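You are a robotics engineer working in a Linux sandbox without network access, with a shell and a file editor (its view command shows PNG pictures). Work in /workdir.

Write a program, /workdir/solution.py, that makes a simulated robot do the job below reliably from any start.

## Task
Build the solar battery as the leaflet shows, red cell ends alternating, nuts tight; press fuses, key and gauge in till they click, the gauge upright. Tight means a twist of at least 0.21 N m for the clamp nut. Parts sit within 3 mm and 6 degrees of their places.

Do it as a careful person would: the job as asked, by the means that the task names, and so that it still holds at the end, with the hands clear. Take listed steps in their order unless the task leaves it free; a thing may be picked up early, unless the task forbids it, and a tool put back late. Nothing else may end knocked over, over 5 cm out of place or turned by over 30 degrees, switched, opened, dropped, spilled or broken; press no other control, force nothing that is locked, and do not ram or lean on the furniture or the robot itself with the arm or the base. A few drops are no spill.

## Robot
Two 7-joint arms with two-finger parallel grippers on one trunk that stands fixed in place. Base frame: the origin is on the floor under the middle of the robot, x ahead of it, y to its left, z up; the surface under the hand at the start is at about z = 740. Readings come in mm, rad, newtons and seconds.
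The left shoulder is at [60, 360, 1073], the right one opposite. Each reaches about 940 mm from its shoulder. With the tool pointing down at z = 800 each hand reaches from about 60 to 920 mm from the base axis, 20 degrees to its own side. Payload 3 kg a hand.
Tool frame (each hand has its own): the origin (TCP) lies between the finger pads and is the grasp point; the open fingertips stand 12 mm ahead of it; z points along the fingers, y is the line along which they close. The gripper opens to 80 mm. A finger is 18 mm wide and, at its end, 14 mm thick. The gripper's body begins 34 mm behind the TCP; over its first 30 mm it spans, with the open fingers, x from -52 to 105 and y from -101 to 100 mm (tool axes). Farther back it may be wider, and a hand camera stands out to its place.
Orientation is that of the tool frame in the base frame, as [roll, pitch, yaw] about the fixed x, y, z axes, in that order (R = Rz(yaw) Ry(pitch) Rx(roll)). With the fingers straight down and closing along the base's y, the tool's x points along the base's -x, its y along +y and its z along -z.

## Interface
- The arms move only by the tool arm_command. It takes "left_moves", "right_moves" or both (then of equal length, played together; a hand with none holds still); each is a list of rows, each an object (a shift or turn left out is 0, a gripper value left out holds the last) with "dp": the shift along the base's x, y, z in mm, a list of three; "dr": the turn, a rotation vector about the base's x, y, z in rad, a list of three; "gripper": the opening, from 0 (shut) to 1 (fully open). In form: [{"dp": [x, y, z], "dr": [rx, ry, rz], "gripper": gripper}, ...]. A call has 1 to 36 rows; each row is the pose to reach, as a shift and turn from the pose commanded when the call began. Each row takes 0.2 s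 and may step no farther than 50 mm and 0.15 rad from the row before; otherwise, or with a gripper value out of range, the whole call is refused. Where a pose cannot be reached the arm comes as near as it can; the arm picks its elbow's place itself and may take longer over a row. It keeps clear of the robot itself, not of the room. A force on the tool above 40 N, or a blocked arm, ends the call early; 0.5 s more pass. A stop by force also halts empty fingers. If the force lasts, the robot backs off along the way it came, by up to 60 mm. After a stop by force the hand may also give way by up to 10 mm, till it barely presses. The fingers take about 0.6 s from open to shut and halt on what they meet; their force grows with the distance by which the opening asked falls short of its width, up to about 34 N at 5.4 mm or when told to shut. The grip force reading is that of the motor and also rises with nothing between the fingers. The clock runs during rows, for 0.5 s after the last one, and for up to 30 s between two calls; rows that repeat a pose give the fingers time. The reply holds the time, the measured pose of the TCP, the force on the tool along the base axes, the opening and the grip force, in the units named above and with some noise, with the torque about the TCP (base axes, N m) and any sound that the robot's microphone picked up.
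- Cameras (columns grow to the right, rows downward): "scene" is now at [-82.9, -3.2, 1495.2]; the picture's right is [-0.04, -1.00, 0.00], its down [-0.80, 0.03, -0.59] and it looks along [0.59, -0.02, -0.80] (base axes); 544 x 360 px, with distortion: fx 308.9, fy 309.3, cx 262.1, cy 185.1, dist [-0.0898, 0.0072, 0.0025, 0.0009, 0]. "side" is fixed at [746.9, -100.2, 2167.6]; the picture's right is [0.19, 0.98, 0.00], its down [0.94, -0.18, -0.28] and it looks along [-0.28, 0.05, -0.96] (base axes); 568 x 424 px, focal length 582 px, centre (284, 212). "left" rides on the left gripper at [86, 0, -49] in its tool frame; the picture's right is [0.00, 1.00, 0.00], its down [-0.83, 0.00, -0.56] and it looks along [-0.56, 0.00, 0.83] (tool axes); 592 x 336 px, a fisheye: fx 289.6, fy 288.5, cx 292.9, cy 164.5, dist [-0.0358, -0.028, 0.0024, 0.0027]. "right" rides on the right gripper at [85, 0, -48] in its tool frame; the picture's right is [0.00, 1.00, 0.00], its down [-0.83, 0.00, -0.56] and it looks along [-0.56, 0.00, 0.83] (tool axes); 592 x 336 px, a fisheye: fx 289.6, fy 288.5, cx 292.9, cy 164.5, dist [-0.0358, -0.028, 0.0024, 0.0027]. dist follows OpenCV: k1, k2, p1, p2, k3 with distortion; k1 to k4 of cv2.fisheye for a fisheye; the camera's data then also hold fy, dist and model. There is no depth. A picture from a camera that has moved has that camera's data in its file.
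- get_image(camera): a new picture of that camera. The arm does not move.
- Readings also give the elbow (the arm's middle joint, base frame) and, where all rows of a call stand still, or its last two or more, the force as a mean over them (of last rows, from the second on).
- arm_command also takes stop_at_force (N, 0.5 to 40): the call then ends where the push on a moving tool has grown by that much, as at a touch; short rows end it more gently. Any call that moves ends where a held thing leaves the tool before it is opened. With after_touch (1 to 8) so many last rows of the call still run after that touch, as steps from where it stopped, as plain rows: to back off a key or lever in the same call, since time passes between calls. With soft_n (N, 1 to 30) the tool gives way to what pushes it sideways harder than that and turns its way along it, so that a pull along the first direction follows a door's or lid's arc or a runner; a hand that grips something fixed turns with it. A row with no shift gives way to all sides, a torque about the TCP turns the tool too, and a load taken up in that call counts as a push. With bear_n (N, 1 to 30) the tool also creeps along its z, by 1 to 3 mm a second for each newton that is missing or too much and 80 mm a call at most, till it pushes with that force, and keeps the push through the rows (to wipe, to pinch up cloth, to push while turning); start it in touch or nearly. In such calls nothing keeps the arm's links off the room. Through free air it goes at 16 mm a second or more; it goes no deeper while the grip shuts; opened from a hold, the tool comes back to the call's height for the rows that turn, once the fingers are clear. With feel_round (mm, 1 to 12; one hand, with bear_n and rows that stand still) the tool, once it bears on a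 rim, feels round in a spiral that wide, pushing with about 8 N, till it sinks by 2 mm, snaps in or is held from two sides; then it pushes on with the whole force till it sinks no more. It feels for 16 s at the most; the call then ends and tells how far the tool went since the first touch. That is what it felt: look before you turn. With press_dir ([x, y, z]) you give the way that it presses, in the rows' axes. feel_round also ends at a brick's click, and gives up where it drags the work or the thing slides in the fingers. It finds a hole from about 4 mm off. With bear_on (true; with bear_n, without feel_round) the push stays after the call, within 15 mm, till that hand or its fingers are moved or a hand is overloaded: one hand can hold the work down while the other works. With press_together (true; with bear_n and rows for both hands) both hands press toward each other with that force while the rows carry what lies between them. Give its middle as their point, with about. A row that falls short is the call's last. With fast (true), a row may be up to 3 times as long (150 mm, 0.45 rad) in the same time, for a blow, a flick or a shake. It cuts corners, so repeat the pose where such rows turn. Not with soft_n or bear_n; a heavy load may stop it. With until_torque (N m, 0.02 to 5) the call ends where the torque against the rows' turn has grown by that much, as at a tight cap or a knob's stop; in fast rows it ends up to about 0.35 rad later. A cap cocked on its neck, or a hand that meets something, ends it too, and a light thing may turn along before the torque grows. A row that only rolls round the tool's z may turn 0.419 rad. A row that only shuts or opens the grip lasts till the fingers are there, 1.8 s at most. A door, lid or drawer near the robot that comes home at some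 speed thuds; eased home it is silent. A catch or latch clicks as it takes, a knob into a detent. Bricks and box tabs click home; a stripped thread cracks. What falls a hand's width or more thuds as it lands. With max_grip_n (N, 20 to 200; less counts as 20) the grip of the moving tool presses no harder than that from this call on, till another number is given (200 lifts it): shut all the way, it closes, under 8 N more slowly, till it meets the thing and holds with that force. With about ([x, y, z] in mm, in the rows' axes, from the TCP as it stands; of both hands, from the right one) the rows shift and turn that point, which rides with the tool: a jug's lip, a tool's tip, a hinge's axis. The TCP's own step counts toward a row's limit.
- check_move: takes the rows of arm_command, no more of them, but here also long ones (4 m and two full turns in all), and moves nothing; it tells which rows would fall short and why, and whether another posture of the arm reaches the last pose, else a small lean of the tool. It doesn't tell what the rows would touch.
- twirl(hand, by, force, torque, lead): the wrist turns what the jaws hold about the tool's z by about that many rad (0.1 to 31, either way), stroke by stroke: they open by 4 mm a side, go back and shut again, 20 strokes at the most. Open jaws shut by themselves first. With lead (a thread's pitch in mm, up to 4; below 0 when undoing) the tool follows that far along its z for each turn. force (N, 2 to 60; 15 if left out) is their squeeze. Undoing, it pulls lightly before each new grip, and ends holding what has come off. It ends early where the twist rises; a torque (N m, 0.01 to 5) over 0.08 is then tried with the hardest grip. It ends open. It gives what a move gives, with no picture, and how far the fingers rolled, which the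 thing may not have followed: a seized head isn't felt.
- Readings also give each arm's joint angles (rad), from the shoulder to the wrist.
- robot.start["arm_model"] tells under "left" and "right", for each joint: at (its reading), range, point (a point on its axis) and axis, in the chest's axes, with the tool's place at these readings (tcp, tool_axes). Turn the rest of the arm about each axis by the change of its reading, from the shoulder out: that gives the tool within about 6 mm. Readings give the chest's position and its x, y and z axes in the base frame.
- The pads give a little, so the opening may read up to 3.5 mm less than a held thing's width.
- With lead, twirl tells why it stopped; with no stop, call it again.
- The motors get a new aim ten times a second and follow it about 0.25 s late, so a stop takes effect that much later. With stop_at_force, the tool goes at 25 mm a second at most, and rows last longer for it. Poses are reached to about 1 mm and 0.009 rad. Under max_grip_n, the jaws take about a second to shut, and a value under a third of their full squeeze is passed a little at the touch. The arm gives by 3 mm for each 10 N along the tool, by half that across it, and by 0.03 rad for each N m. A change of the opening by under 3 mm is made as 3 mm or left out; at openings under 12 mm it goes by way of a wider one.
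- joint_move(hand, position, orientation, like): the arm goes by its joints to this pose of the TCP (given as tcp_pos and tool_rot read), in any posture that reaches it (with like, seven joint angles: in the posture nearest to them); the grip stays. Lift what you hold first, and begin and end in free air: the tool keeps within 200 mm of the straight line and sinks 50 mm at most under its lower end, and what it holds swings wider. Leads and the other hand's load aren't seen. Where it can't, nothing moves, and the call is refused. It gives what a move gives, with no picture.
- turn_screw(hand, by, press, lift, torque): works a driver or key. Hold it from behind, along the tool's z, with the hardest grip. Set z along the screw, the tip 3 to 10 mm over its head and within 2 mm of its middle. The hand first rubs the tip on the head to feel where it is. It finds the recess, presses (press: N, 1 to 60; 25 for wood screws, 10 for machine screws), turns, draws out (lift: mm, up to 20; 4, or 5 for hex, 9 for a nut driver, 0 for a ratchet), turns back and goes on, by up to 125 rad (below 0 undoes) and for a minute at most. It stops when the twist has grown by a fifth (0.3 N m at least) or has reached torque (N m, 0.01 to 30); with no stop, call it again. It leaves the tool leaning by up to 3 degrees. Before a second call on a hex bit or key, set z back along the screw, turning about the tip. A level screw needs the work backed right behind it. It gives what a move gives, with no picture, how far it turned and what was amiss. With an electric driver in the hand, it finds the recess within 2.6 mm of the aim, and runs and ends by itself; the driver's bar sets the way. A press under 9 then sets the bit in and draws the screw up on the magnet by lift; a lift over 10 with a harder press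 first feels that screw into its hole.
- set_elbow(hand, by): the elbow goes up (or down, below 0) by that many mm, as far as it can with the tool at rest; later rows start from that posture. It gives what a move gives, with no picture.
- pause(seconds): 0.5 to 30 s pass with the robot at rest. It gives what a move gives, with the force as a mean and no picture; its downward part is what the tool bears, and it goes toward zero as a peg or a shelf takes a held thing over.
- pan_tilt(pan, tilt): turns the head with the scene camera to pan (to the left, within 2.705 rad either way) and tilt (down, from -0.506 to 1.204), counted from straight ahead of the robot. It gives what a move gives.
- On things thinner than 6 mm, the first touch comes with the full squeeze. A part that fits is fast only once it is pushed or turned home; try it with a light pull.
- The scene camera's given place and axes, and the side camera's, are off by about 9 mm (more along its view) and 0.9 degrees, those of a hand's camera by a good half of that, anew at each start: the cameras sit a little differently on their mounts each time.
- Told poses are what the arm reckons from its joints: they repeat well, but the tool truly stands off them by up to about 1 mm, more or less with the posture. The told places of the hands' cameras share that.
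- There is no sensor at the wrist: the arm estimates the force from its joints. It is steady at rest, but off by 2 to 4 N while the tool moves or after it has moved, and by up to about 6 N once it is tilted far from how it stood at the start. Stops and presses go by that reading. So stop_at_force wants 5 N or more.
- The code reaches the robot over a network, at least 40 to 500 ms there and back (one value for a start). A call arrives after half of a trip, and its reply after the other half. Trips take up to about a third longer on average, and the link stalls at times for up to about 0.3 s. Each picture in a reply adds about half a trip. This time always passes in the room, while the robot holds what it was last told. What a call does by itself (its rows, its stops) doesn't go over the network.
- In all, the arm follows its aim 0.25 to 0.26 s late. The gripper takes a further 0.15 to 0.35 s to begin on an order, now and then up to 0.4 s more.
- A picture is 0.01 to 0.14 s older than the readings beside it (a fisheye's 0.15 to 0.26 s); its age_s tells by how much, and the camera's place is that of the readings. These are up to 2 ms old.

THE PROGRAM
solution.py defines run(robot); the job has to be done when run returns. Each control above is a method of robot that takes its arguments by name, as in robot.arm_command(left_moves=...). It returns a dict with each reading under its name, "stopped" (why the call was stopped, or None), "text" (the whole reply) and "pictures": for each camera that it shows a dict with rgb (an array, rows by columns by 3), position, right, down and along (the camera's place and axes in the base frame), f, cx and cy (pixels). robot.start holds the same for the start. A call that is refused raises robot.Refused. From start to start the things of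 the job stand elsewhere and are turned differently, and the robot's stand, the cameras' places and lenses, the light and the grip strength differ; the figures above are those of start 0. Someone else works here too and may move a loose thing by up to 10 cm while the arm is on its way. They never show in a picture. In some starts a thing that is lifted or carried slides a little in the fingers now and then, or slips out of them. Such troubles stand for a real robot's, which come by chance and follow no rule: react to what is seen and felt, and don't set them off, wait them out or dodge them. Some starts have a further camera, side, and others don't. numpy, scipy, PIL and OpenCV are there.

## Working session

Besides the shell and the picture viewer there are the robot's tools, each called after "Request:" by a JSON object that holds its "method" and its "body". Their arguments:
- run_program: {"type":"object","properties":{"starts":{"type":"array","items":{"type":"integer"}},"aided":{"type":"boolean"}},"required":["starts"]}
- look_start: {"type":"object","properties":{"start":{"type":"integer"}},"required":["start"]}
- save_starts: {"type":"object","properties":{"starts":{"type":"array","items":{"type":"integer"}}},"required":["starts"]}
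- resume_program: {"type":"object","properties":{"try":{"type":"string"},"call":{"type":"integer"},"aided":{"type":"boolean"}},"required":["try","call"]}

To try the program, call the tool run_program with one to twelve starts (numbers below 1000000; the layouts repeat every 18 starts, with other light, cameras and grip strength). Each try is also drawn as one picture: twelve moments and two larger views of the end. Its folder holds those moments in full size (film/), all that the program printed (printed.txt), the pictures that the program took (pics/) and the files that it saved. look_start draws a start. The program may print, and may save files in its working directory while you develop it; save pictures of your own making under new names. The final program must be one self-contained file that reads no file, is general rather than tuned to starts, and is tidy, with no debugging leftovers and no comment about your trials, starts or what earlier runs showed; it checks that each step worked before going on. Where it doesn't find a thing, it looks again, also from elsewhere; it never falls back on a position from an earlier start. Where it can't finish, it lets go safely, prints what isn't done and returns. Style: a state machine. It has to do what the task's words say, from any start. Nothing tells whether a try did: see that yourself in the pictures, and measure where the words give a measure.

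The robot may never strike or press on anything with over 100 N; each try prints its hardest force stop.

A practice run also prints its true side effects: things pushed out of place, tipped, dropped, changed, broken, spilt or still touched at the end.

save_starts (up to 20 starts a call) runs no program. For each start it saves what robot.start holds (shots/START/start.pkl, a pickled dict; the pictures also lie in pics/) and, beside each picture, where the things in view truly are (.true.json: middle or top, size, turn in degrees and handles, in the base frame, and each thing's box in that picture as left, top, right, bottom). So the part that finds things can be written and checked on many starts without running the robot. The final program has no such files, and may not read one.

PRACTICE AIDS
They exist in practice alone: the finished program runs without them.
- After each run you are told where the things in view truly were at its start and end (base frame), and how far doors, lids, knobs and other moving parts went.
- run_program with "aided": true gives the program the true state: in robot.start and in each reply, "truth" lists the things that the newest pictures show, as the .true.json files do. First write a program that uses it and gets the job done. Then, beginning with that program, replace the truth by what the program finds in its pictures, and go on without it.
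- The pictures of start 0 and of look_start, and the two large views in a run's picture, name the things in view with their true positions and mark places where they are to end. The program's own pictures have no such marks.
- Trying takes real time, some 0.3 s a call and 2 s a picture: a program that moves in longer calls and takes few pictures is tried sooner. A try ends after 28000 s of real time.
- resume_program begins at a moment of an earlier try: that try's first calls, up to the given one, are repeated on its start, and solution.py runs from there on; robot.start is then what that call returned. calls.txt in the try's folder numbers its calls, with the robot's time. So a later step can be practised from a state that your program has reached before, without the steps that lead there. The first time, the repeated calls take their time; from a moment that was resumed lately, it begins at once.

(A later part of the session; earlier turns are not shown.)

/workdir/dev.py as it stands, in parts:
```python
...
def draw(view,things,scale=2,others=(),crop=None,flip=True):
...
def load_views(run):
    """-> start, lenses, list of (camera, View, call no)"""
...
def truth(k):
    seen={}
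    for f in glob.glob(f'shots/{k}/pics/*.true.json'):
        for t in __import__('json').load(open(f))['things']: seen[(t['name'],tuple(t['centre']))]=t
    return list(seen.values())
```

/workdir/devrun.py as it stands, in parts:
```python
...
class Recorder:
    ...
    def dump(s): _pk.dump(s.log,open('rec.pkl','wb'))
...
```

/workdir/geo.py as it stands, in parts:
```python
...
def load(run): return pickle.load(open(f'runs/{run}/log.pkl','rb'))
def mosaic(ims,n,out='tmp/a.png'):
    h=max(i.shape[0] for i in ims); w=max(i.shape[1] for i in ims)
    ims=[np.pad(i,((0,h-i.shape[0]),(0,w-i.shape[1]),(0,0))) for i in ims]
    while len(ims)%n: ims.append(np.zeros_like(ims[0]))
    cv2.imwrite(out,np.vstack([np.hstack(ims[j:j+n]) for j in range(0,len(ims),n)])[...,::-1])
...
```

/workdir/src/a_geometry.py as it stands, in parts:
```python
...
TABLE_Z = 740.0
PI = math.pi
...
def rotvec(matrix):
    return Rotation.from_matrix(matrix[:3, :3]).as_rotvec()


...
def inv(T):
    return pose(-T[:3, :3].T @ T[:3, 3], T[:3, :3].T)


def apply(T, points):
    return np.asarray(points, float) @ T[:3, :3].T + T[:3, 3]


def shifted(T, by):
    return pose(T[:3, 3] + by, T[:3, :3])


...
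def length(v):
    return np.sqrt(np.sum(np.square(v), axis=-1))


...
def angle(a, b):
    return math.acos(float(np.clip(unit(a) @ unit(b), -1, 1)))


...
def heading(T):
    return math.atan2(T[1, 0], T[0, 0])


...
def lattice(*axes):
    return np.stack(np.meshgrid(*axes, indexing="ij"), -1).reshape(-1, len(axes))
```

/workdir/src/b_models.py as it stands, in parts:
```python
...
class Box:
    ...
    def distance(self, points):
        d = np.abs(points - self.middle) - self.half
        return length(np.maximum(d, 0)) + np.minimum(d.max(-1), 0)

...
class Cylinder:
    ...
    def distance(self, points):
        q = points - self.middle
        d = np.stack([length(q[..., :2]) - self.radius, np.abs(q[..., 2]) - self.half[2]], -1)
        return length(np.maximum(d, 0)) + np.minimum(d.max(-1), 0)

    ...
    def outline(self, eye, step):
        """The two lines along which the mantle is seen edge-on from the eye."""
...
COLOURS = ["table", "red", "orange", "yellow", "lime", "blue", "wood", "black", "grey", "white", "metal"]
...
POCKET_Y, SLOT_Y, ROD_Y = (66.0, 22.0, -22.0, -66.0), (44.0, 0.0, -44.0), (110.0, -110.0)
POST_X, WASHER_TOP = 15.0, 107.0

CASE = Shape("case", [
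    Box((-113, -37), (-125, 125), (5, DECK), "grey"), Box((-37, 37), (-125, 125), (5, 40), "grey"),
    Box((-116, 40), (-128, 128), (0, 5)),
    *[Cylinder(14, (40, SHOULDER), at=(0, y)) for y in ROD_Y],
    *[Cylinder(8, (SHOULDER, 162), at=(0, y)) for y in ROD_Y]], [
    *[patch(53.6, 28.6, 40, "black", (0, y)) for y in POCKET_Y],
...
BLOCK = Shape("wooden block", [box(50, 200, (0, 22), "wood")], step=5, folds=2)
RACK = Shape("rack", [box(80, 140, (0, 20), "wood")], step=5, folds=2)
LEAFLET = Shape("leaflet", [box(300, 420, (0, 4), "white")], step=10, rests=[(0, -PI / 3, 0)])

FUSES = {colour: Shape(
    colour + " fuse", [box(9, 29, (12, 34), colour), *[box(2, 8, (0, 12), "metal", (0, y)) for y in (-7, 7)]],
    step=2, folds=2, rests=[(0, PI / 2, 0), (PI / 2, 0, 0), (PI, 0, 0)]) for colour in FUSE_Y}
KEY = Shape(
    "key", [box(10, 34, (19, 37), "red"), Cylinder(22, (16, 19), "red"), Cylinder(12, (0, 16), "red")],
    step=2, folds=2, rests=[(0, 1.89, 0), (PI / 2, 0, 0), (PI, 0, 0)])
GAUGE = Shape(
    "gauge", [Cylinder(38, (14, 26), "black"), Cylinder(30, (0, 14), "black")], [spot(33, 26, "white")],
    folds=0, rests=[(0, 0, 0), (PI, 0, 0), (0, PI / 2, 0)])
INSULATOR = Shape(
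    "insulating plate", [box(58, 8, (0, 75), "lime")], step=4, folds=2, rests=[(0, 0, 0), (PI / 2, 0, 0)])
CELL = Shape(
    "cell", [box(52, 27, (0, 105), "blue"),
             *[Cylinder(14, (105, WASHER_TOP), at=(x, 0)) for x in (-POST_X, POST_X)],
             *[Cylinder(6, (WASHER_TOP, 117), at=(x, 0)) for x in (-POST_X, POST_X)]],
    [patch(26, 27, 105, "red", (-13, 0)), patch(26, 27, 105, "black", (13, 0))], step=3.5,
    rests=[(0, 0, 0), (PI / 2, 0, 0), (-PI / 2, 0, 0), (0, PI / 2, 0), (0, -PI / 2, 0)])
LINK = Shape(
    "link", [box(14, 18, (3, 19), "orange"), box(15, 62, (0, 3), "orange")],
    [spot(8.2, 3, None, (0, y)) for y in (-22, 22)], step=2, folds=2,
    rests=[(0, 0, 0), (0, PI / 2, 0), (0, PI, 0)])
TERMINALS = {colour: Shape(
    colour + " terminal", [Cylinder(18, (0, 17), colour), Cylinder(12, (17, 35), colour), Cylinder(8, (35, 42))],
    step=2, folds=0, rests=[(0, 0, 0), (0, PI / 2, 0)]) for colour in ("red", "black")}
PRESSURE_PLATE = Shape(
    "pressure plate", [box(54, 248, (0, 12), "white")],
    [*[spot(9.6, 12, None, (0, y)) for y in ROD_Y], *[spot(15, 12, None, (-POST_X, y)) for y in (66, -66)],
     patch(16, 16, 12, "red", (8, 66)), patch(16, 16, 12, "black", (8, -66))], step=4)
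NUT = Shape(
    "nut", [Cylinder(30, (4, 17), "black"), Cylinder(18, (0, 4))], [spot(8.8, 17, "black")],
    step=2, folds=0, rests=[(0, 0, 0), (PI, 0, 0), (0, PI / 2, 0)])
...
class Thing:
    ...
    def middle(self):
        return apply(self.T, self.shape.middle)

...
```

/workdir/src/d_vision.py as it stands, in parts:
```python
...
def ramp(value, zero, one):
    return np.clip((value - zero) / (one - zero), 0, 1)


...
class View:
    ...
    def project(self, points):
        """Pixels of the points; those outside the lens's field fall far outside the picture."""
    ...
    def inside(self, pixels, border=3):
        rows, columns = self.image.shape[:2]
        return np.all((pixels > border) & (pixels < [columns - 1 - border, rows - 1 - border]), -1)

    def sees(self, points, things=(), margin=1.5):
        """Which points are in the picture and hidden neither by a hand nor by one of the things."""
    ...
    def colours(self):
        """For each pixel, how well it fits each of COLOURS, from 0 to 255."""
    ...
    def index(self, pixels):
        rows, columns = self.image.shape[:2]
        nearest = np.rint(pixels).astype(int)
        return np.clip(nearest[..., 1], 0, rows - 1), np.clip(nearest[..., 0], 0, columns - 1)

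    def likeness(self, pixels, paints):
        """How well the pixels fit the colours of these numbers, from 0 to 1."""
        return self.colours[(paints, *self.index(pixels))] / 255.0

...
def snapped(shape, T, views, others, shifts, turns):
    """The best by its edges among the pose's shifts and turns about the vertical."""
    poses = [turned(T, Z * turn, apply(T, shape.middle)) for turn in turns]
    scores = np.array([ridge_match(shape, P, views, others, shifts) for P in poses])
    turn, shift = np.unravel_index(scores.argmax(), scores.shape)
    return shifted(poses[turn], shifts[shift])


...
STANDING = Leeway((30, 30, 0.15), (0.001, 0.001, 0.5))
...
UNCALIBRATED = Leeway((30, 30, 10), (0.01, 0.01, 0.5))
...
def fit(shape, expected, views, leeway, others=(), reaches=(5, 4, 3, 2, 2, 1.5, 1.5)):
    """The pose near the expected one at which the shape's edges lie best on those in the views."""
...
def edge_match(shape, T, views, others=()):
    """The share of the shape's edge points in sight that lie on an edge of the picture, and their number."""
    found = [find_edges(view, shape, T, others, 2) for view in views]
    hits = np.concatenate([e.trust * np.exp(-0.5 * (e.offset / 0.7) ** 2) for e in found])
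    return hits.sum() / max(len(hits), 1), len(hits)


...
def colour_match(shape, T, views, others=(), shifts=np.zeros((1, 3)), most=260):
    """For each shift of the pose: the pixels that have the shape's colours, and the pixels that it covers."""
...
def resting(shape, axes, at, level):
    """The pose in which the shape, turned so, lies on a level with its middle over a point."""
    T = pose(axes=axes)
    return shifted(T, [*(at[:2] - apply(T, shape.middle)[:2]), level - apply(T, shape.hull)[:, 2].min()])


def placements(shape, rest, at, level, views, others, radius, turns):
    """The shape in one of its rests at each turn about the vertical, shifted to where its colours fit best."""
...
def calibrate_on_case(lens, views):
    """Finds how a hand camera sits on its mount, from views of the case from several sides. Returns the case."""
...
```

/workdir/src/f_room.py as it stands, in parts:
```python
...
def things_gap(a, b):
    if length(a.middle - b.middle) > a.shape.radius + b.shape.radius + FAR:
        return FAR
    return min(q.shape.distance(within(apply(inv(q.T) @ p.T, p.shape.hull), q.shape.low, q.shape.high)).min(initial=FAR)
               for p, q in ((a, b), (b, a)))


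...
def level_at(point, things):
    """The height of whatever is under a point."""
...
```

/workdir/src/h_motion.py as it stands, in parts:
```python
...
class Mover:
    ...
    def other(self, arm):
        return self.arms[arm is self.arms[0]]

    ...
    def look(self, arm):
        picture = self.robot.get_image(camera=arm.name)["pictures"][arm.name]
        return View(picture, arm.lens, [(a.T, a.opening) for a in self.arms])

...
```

```bash
cd /workdir
cat > src/g_finder.py <<'EOF'


# ---------------------------------------------------------------- finding things

CHART_STEP = 5.0
CHART_X, CHART_Y = np.arange(150, 1000, CHART_STEP), np.arange(-750, 850, CHART_STEP)


def votes(views, points, paints):
    """How far the views agree that the points have one of these colours, the nearer views counting more."""
    total, weight = np.zeros(len(points)), np.full(len(points), 0.05)
    for view in views:
        near = np.flatnonzero(length(points - view.eye) < 560)
        pixels = view.project(points[near])
        share = view.inside(pixels) * np.minimum(300 / length(points[near] - view.eye), 1.5) ** 2
        total[near] += share * np.max([view.likeness(pixels, paint) for paint in paints], 0)
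        weight[near] += share
    return total / weight


def table_top(views):
    """The outline of the table, as far as the views show it."""
    points = lattice(CHART_X, CHART_Y, [TABLE_Z])
    green = votes(views, points, [COLOURS.index("table")]).reshape(len(CHART_X), -1) > 0.6
    return ConvexHull(points[ndimage.binary_opening(green, iterations=3).ravel(), :2]).equations


def spots(shape, rest, views, things, outline, count):
    """The places on the table at which the views show most of the shape's colours."""
    lying = apply(resting(shape, rest, np.zeros(3), TABLE_Z), shape.hull)
    extent, top = np.ptp(lying, axis=0), lying[:, 2].max()
    points = lattice(CHART_X, CHART_Y, [top - min(0.4 * extent[2], 25)])
    free = (points[:, :2] @ outline[:, :2].T + outline[:, 2]).max(1) < -5
    for thing in things:
        free[free] = thing.shape.distance(apply(inv(thing.T), points[free])) > 2
    painted = np.bincount(shape.paint, shape.area) / shape.area.sum()
    chart = np.zeros(len(points))
    chart[free] = votes(views, points[free], np.flatnonzero(painted > 0.08))
    chart = ndimage.gaussian_filter(chart.reshape(len(CHART_X), -1), 0.25 * extent[:2].min() / CHART_STEP).ravel()
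    found = []
    while len(found) < count and chart.max() > 0.22:
        found.append(points[chart.argmax()])
        chart[length(points - found[-1]) < max(20, 0.5 * extent[:2].max())] = 0
    return found


def best_views(views, point, things, count):
    """The nearest views that show a point, from different sides."""
    showing = [view for view in views if view.sees(point[None], things)[0] and view.inside(view.project(point), 12)]
    chosen = []
    while showing and len(chosen) < count:
        chosen.append(min(showing, key=lambda view: length(view.eye - point) * (1 + sum(
            0.5 * ramp(angle(view.eye - point, other.eye - point), 0.5, 0) for other in chosen))))
        showing.remove(chosen[-1])
    return chosen


def judged(shape, T, views, things):
    """The thing at this pose, with how well the views bear it out, from 0 to 1."""
    good, covered = colour_match(shape, T, views, things)
    match, count = edge_match(shape, T, views, things)
    return Thing(shape, T, quality=math.sqrt(good[0] / (covered + 20) * match * count / (count + 6)))


def turns_of(shape, rest, step):
    """The turns about the vertical that give the shape, in this rest, a different look."""
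    upright = abs(rest[2, 2]) > 0.99
    if upright and not shape.folds:
        return [0.0]
    return np.arange(0, 2 * PI / (shape.folds if upright else 1) - 1e-6, step)


def examine(shape, rest, at, level, views, things, radius):
    """The shape at the pose near a place that suits the views best, when it lies in this rest."""
    step = float(np.clip(9 / shape.radius, 0.08, PI / 10))
    rough = sorted(placements(shape, rest, at, level, views, things, radius, turns_of(shape, rest, step)),
                   key=lambda placement: -placement[0])
    tried, found = [], []
    for _, T in rough[:6]:
        if len(tried) < 2 and all(length(rotvec(T @ inv(other))) > 1.5 * step for other in tried):
            tried.append(T)
            reach = np.arange(-3, 3.1) * max(1.0, radius / 12)
            T = snapped(shape, T, views, things, lattice(reach, reach, [0]), np.array([-0.4, 0, 0.4]) * step)
            found.append(judged(shape, fit(shape, T, views, STANDING, things, (3, 2, 2, 1.5)), views, things))
    return max(found, key=lambda thing: thing.quality)


def candidates(shape, rest, count, views, things, outline):
    found = []
    blockers = [thing for thing in things if not (shape is INSULATOR and thing.shape is RACK)]
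    for at in spots(shape, rest, views, things, outline, count):
        near = best_views(views, at, blockers, 4)
        racked = shape is INSULATOR and rest[2, 2] > 0.99 and level_at(at, things) > TABLE_Z
        if near:
            radius = float(np.clip(0.7 * shape.radius, 12, 70))
            found.append(examine(shape, rest, at, TABLE_Z + RACK_FLOOR * racked, near, things, radius))
    return found


def overlap(a, b):
    return things_gap(a, b) < -3 and {a.shape, b.shape} != {INSULATOR, RACK}


def find_all(wanted, views, things, outline, least=0.45):
    """Finds as many as it can of the wanted shapes, each in its usual rest, beside the known things."""
    pool = [thing for shape in dict.fromkeys(wanted)
            for thing in candidates(shape, shape.rests[0], wanted.count(shape) + 3, views, things, outline)]
    wanted, found = list(wanted), []
    for thing in sorted(pool, key=lambda thing: -thing.quality):
        if thing.quality > least and thing.shape in wanted and not any(overlap(thing, t) for t in things + found):
            wanted.remove(thing.shape)
            found.append(thing)
    find_all.pool = pool
    return found
EOF
sed -i 's/^POST_X, WASHER_TOP = 15.0, 107.0/POST_X, WASHER_TOP = 15.0, 107.0\nRACK_FLOOR = 5.0/' src/b_models.py
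cat >> dev.py <<'EOF'
import os
SURVEYS={k:f'006_start{k}' for k in (0,1,2)}|{k:f'008_start{k}' for k in (3,4,5,6,8,11,14,16)}
def survey(k):
    s,lenses,V=load_views(SURVEYS[k]); f=f'tmp/cal{k}.pkl'
    if not os.path.exists(f):
        d={}
        for cam in ('right','left'):
            case=calibrate_on_case(lenses[cam],[v for c,v,n in V if c==cam and n>0][-7:]); d[cam]=(lenses[cam].mount,case.T)
        pickle.dump(d,open(f,'wb'))
    d=pickle.load(open(f,'rb'))
    for cam in d: lenses[cam].mount=d[cam][0]
    views=[v for c,v,n in V if c in d and n>0]
    T=d['right'][1].copy(); T[2,3]=TABLE_Z
    return s,V,views,Thing(CASE,fit(CASE,T,views,STANDING,reaches=(3,2,1.5)))
EOF
cat > t4.py <<'EOF'
from dev import *
for k in map(int,sys.argv[1:]):
    s,V,views,case=survey(k); d=pickle.load(open(f'tmp/cal{k}.pkl','rb'))
    print('start',k,'case',case.T[:3,3],round(heading(case.T),4),'R-L',d['right'][1][:3,3]-d['left'][1][:3,3],round(heading(d['right'][1])-heading(d['left'][1]),4))
    for (c,v,n),(c2,v2,n2) in zip(V,V[1:]):
        if n2==n+1 and c==c2: print('   repeat',fit(CASE,case.T,[v],UNCALIBRATED,reaches=(3,2,2,1.5))[:3,3]-fit(CASE,case.T,[v2],UNCALIBRATED,reaches=(3,2,2,1.5))[:3,3])
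    at=apply(case.T,[245,0,130]); vs=[v for c,v,n in V if c in('left','right')]
    T=max(placements(LEAFLET,LEAFLET.rests[0],at,TABLE_Z,vs,[case],120,np.arange(-0.3,0.31,0.1)),key=lambda p:p[0])[1]
    r=np.arange(-15,16,3.); T=snapped(LEAFLET,T,vs,[case],lattice(r,r,[0]),np.arange(-0.06,0.061,0.02))
    T=fit(LEAFLET,T,vs,STANDING,[case]); print('   leaflet',apply(inv(case.T),apply(T,LEAFLET.middle)),round(heading(T),2),judged(LEAFLET,T,vs,[case]).quality)
EOF
(python3 t4.py 0 1 2 3 4 5 > tmp/o1 2>&1 & python3 t4.py 6 8 11 14 16 > tmp/o2 2>&1; wait); cat tmp/o1 tmp/o2
```

```text
start 0 case [520.44  -0.38 739.87] 0.0 R-L [ 0.64 -0.45 -0.3 ] 0.0032
   leaflet [371.09 -23.8  131.32] 0.17 0.44599050987537114
start 1 case [620.61  -0.98 739.32] -0.0003 R-L [-0.3  -1.34 -0.21] -0.0019
   leaflet [305.15 -80.57 131.67] 0.07 0.3953965184960193
start 2 case [569.19 -48.99 739.79] 0.0027 R-L [-1.33  0.7   0.92] -0.0015
   leaflet [ 253.89 -102.28  131.3 ] 0.34 0.4558248974309084
start 3 case [569.3  100.89 739.22] 0.0036 R-L [-0.49  0.73  0.77] 0.0022
   repeat [ 0.   -0.1  -0.11]
   repeat [-0.03  0.08 -0.09]
   repeat [-0.03  0.03  0.01]
   repeat [-0.02 -0.01 -0.03]
   leaflet [ 380.21 -104.59  132.19] 0.36 0.3672219389668861
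start 4 case [620.48 148.97 739.38] -0.0034 R-L [-1.28 -1.65 -1.46] -0.0059
   repeat [-0.11 -0.04 -0.2 ]
   repeat [-0.04 -0.04 -0.1 ]
   repeat [ 0.05 -0.02  0.11]
   repeat [0.04 0.15 0.06]
   leaflet [326.26  -8.13 131.4 ] 0.37 0.4286088224772418
start 5 case [569.77 149.57 739.36] -0.0012 R-L [-0.05 -1.01 -0.41] -0.0042
   repeat [-0.06 -0.02 -0.03]
   repeat [ 0.06 -0.07  0.03]
   repeat [ 0.    0.07 -0.05]
   repeat [ 0.01 -0.02 -0.01]
   leaflet [349.39   9.42 131.42] 0.28 0.3042270605133677
start 6 case [570.36  -2.06 739.61] -0.0048 R-L [ 0.32 -1.82  0.72] -0.0111
   repeat [-0.    0.01  0.09]
   repeat [ 0.01  0.05 -0.01]
   repeat [ 0.06  0.01 -0.02]
   repeat [ 0.17 -0.07  0.19]
   leaflet [353.86  15.06 131.25] -0.06 0.41623791879646416
start 8 case [570.27 149.78 739.29] -0.0031 R-L [ 0.29 -1.32 -0.62] -0.0057
   repeat [ 0.05 -0.05 -0.17]
   repeat [-0.04  0.03 -0.02]
   repeat [ 0.09  0.02 -0.09]
   repeat [ 0.02 -0.1   0.11]
   leaflet [355.31  24.92 132.21] 0.15 0.4000156576534067
start 11 case [519.49 149.46 739.06] -0.001 R-L [-0.05 -0.87  0.4 ] -0.003
   repeat [-0.06 -0.01 -0.07]
   repeat [-0.01  0.   -0.06]
   repeat [-0.09  0.08 -0.11]
   repeat [-0.    0.12 -0.01]
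   leaflet [356.2  -15.26 132.61] -0.14 0.41261688201772184
start 14 case [620.24 101.54 739.4 ] -0.0049 R-L [-0.31  2.42 -0.23] -0.0045
   repeat [-0.01 -0.12  0.18]
   repeat [0.27 0.07 0.05]
   repeat [ 0.24  0.09 -0.26]
   repeat [0.14 0.38 0.2 ]
   leaflet [346.8  -51.44 131.42] -0.24 0.3963563054258061
start 16 case [668.76  49.95 739.29] -0.0021 R-L [-1.47 -0.54 -0.75] -0.0053
   repeat [-0.09 -0.11  0.02]
   repeat [ 0.03 -0.04  0.07]
   repeat [-0.01  0.11 -0.04]
   repeat [0.03 0.06 0.09]
   leaflet [357.11  55.71 132.03] 0.04 0.4219161543533245
```

```bash
cd /workdir && cat > t5.py <<'EOF'
from dev import *
ims=[]
for k in (0,3,5,16):
    s,V,views,case=survey(k)
    L=Thing(LEAFLET,resting(LEAFLET,LEAFLET.rests[0],apply(case.T,[245,0,0]),TABLE_Z))
    sc=[v for c,v,n in V if c=='scene'][-1]
    ims+=[draw(sc,[L,case],1),draw([v for c,v,n in V if c=='right'][-3 if k<3 else -4],[L],1),draw([v for c,v,n in V if c=='right'][4],[L],1)]
mosaic(ims,3)
EOF
python3 t5.py
```

```text
(no output)
```

View /workdir/tmp/a.png

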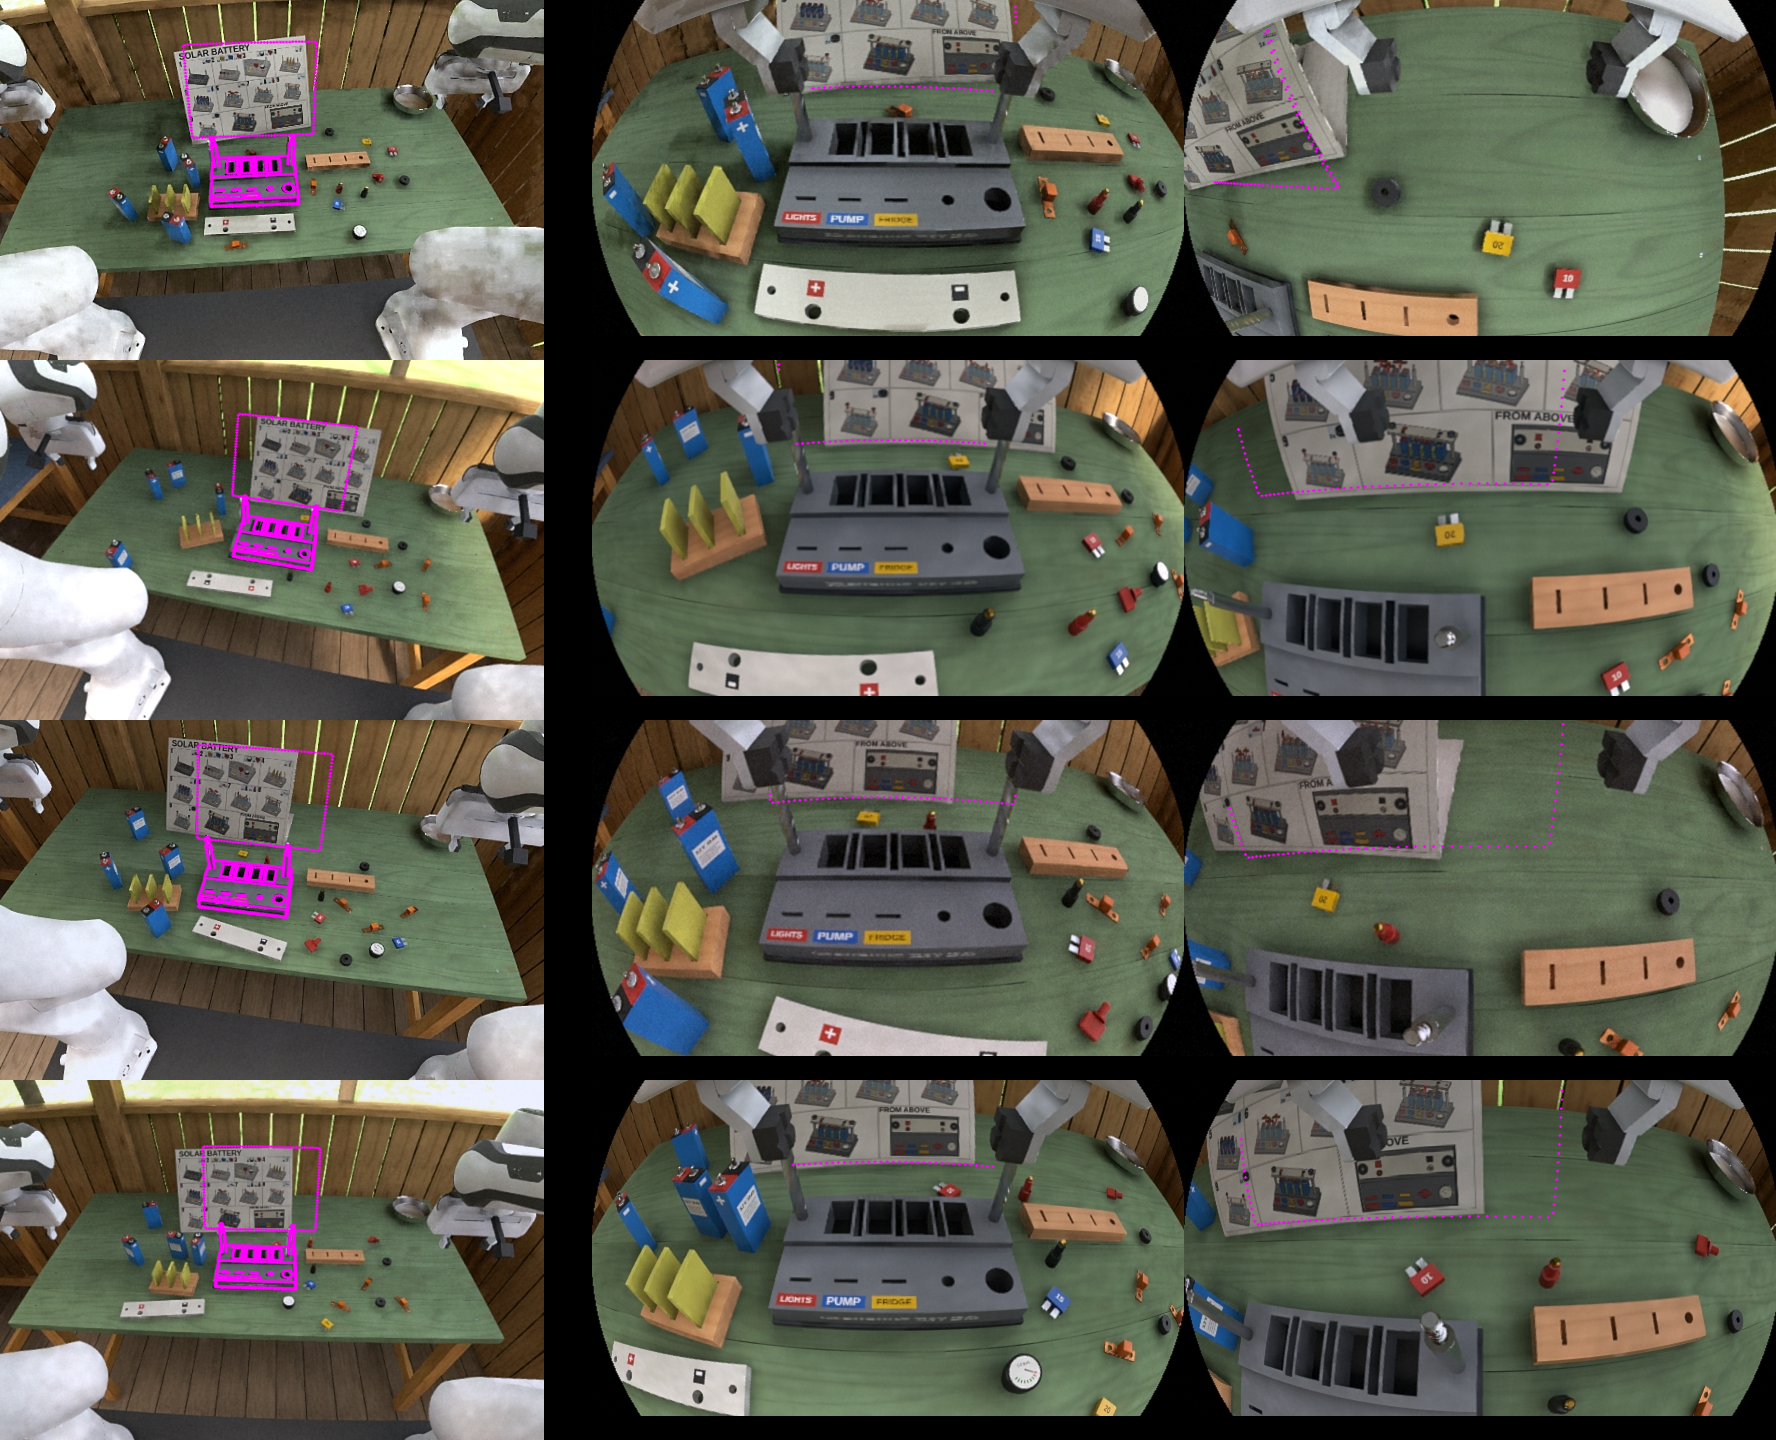

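```bash
cd /workdir && sed -i 's/LEAFLET = Shape("leaflet", \[box(300, 420, (0, 4), "white")\]/LEAFLET = Shape("leaflet", [box(300, 420, (0, 4), "metal")]/' src/b_models.py && cat >> src/g_finder.py <<'EOF'


def find_leaflet(views, case):
    """The leaflet, which leans back behind the case."""
    T = resting(LEAFLET, LEAFLET.rests[0], apply(case.T, [245, 0, 0]), TABLE_Z)
    views = sorted(views, key=lambda view: -view.sees(apply(T, LEAFLET.skin[::9])).sum())[:8]
    for across, along, turns in ((8, 20, 0.06), (8, 8, 0.06), (3, 3, 0.02)):
        shifts = lattice(np.arange(-5, 6) * across, np.arange(-6, 7) * along, [0])
        if across == 3:
            T = snapped(LEAFLET, T, views, [case], shifts, np.arange(-4, 5) * turns)
        else:
            good, _ = colour_match(LEAFLET, T, views, [case], shifts)
            T = snapped(LEAFLET, shifted(T, shifts[good.argmax()] * [0, 1, 0]), views, [case], shifts * [0.5, 0.25, 0], np.arange(-4, 5) * turns / 1.5)
    return judged(LEAFLET, fit(LEAFLET, T, views, STANDING, [case]), views, [case])
EOF
cat > t4.py <<'EOF'
from dev import *
NAMES={'battery cell':CELL,'insulating plate':INSULATOR,'copper link':LINK,'red terminal':TERMINALS['red'],'black terminal':TERMINALS['black'],'pressure plate':PRESSURE_PLATE,'clamp nut':NUT,'red fuse':FUSES['red']}
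for k in map(int,sys.argv[1:]):
    s,V,views,case=survey(k); t0=time.time()
    vs=[v for c,v,n in V if c in('left','right')]
    L=find_leaflet(vs,case); things=[case,L]
    print('start',k,'leaflet',apply(inv(case.T),L.middle),round(heading(L.T),2),round(L.quality,2),round(time.time()-t0,1))
    outline=table_top(views); rej=[]
    for group in ([PRESSURE_PLATE,RACK,BLOCK]+[CELL]*4,[INSULATOR]*3,[LINK]*3+[GAUGE,KEY,NUT,NUT]+list(FUSES.values())+list(TERMINALS.values())):
        f=find_all(group,views,things,outline); things+=f
        for t in f: group.remove(t.shape)
        if group: print('   MISSING',[g.name for g in group])
        rej+=sorted([t for t in find_all.pool if t not in f],key=lambda t:-t.quality)[:3]
    tr=truth(k); line=''
    for t in things[2:]:
        e=[length(np.array(x['centre'][:2])-t.middle[:2]) for x in tr if NAMES.get(x['name']) is t.shape]
        line+=f"{t.shape.name[:3]}{t.shape.name[-2:]} {t.quality:.2f}"+(f"({min(e):.1f})" if e else '')+' '
    print('   ',line); print('    rej',[(t.shape.name,round(t.quality,2)) for t in rej if t.quality>0.4],round(time.time()-t0,1))
    pickle.dump([(t.shape.name,t.T,t.quality) for t in things],open(f'tmp/things{k}.pkl','wb'))
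EOF
(python3 t4.py 0 1 2  > tmp/o1 2>&1 & python3 t4.py 3 5 16 > tmp/o2 2>&1; wait); cat tmp/o1 tmp/o2
```

```text
start 0 leaflet [252.98  -2.28 131.29] 0.14 0.78 2.0
   MISSING ['gauge', 'red fuse', 'blue fuse', 'yellow fuse', 'black terminal']
    woock 0.88 celll 0.82(0.4) celll 0.76(0.6) celll 0.75(0.7) celll 0.72(1.1) prete 0.66(1.3) racck 0.51 inste 0.80(0.6) inste 0.77(0.5) inste 0.70(0.3) linnk 0.85(0.1) linnk 0.84(0.2) linnk 0.80(1.4) nutut 0.74(1.9) keyey 0.72 nutut 0.68(0.9) redal 0.67(1.0) 
    rej [('wooden block', 0.78), ('cell', 0.7), ('cell', 0.62), ('insulating plate', 0.7), ('insulating plate', 0.7), ('insulating plate', 0.67), ('link', 0.79), ('key', 0.72), ('link', 0.54)] 31.4
start 1 leaflet [242.41 -90.78 131.77] -0.13 0.78 2.3
   MISSING ['gauge', 'nut', 'red fuse', 'blue fuse', 'yellow fuse', 'black terminal']
    woock 0.92 prete 0.88(0.4) celll 0.82(0.4) celll 0.80(0.6) celll 0.79(1.1) celll 0.79(1.1) racck 0.53 inste 0.77(1.1) inste 0.77(1.1) inste 0.72(1.4) linnk 0.80(0.7) linnk 0.80(1.3) linnk 0.76(1.6) nutut 0.73(0.9) keyey 0.67 redal 0.64(1.2) 
    rej [('wooden block', 0.79), ('cell', 0.78), ('cell', 0.72), ('link', 0.72), ('link', 0.54), ('red terminal', 0.49)] 29.0
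start 2 leaflet [ 224.92 -114.74  131.31] 0.18 0.8 1.6
   MISSING ['rack']
   MISSING ['gauge', 'nut', 'nut', 'red fuse', 'blue fuse', 'yellow fuse', 'black terminal']
    prete 0.83(0.2) woock 0.80 celll 0.80(1.6) celll 0.80(1.6) celll 0.77(0.7) celll 0.77(1.5) inste 0.54(1.6) inste 0.51(1.4) inste 0.51(1.4) linnk 0.78(0.9) linnk 0.78(0.7) linnk 0.77(0.7) keyey 0.67 redal 0.67(1.6) 
    rej [('cell', 0.74), ('wooden block', 0.68), ('cell', 0.67), ('insulating plate', 0.5), ('insulating plate', 0.49), ('insulating plate', 0.46), ('link', 0.76), ('link', 0.75), ('key', 0.67)] 31.3
start 3 leaflet [234.22 -89.16 132.12] 0.01 0.86 1.9
   MISSING ['rack']
   MISSING ['gauge', 'nut', 'nut', 'red fuse', 'blue fuse', 'yellow fuse', 'black terminal']
    woock 0.92 prete 0.87(1.0) celll 0.78(1.6) celll 0.74(2.1) celll 0.73(2.7) celll 0.68(2.7) inste 0.51(1.6) inste 0.51(0.9) inste 0.51(1.1) linnk 0.80(1.5) linnk 0.78(1.5) linnk 0.78(1.2) keyey 0.70 redal 0.65(0.2) 
    rej [('wooden block', 0.92), ('cell', 0.67), ('cell', 0.64), ('insulating plate', 0.42), ('key', 0.69), ('key', 0.44), ('red terminal', 0.44)] 30.7
start 5 leaflet [248.26 109.74 131.54] -0.09 0.78 2.4
   MISSING ['gauge', 'nut', 'nut', 'red fuse', 'blue fuse', 'yellow fuse', 'black terminal']
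    woock 0.87 celll 0.77(0.4) prete 0.75(3.3) celll 0.73(1.5) celll 0.72(0.6) celll 0.72(0.3) racck 0.58 inste 0.70(0.5) inste 0.68(0.5) inste 0.68(0.5) linnk 0.82(0.6) linnk 0.81(0.7) linnk 0.75(0.7) keyey 0.63 redal 0.63(0.9) 
    rej [('wooden block', 0.82), ('cell', 0.71), ('cell', 0.69), ('insulating plate', 0.67), ('key', 0.62), ('link', 0.52), ('link', 0.51)] 32.4
start 16 leaflet [236.77  83.38 131.95] 0.06 0.77 2.0
   MISSING ['gauge', 'nut', 'nut', 'red fuse', 'blue fuse', 'yellow fuse', 'black terminal']
    woock 0.84 prete 0.74(1.3) celll 0.71(0.6) celll 0.71(1.5) celll 0.70(1.9) celll 0.68(1.2) racck 0.55 inste 0.75(0.7) inste 0.70(0.6) inste 0.65(0.5) linnk 0.81(1.6) linnk 0.80(1.4) linnk 0.80(1.8) keyey 0.64 redal 0.60(0.5) 
    rej [('cell', 0.68), ('cell', 0.68), ('cell', 0.62), ('insulating plate', 0.45), ('link', 0.78), ('link', 0.78), ('red terminal', 0.44)] 29.7
```

```bash
cd /workdir && cat >> dev.py <<'EOF'
ALL=[CASE,BLOCK,RACK,LEAFLET,KEY,GAUGE,INSULATOR,CELL,LINK,PRESSURE_PLATE,NUT,*FUSES.values(),*TERMINALS.values()]
BYNAME={s.name:s for s in ALL}
def saved(k): return [Thing(BYNAME[n],T,quality=q) for n,T,q in pickle.load(open(f'tmp/things{k}.pkl','rb'))]
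EOF
cat > t5.py <<'EOF'
from dev import *
ims=[]
for k in (0,1,16):
    s,V,views,case=survey(k); th=saved(k)
    r=[t for t in th if t.shape is RACK][0]
    for v in best_views(views,r.middle+Z*15,[],4): ims.append(draw(v,[t for t in th if t.shape in(RACK,INSULATOR)],2.2,crop=(r.middle+Z*15,200)))
mosaic(ims,4)
EOF
python3 t5.py
```

```text
(no output)
```

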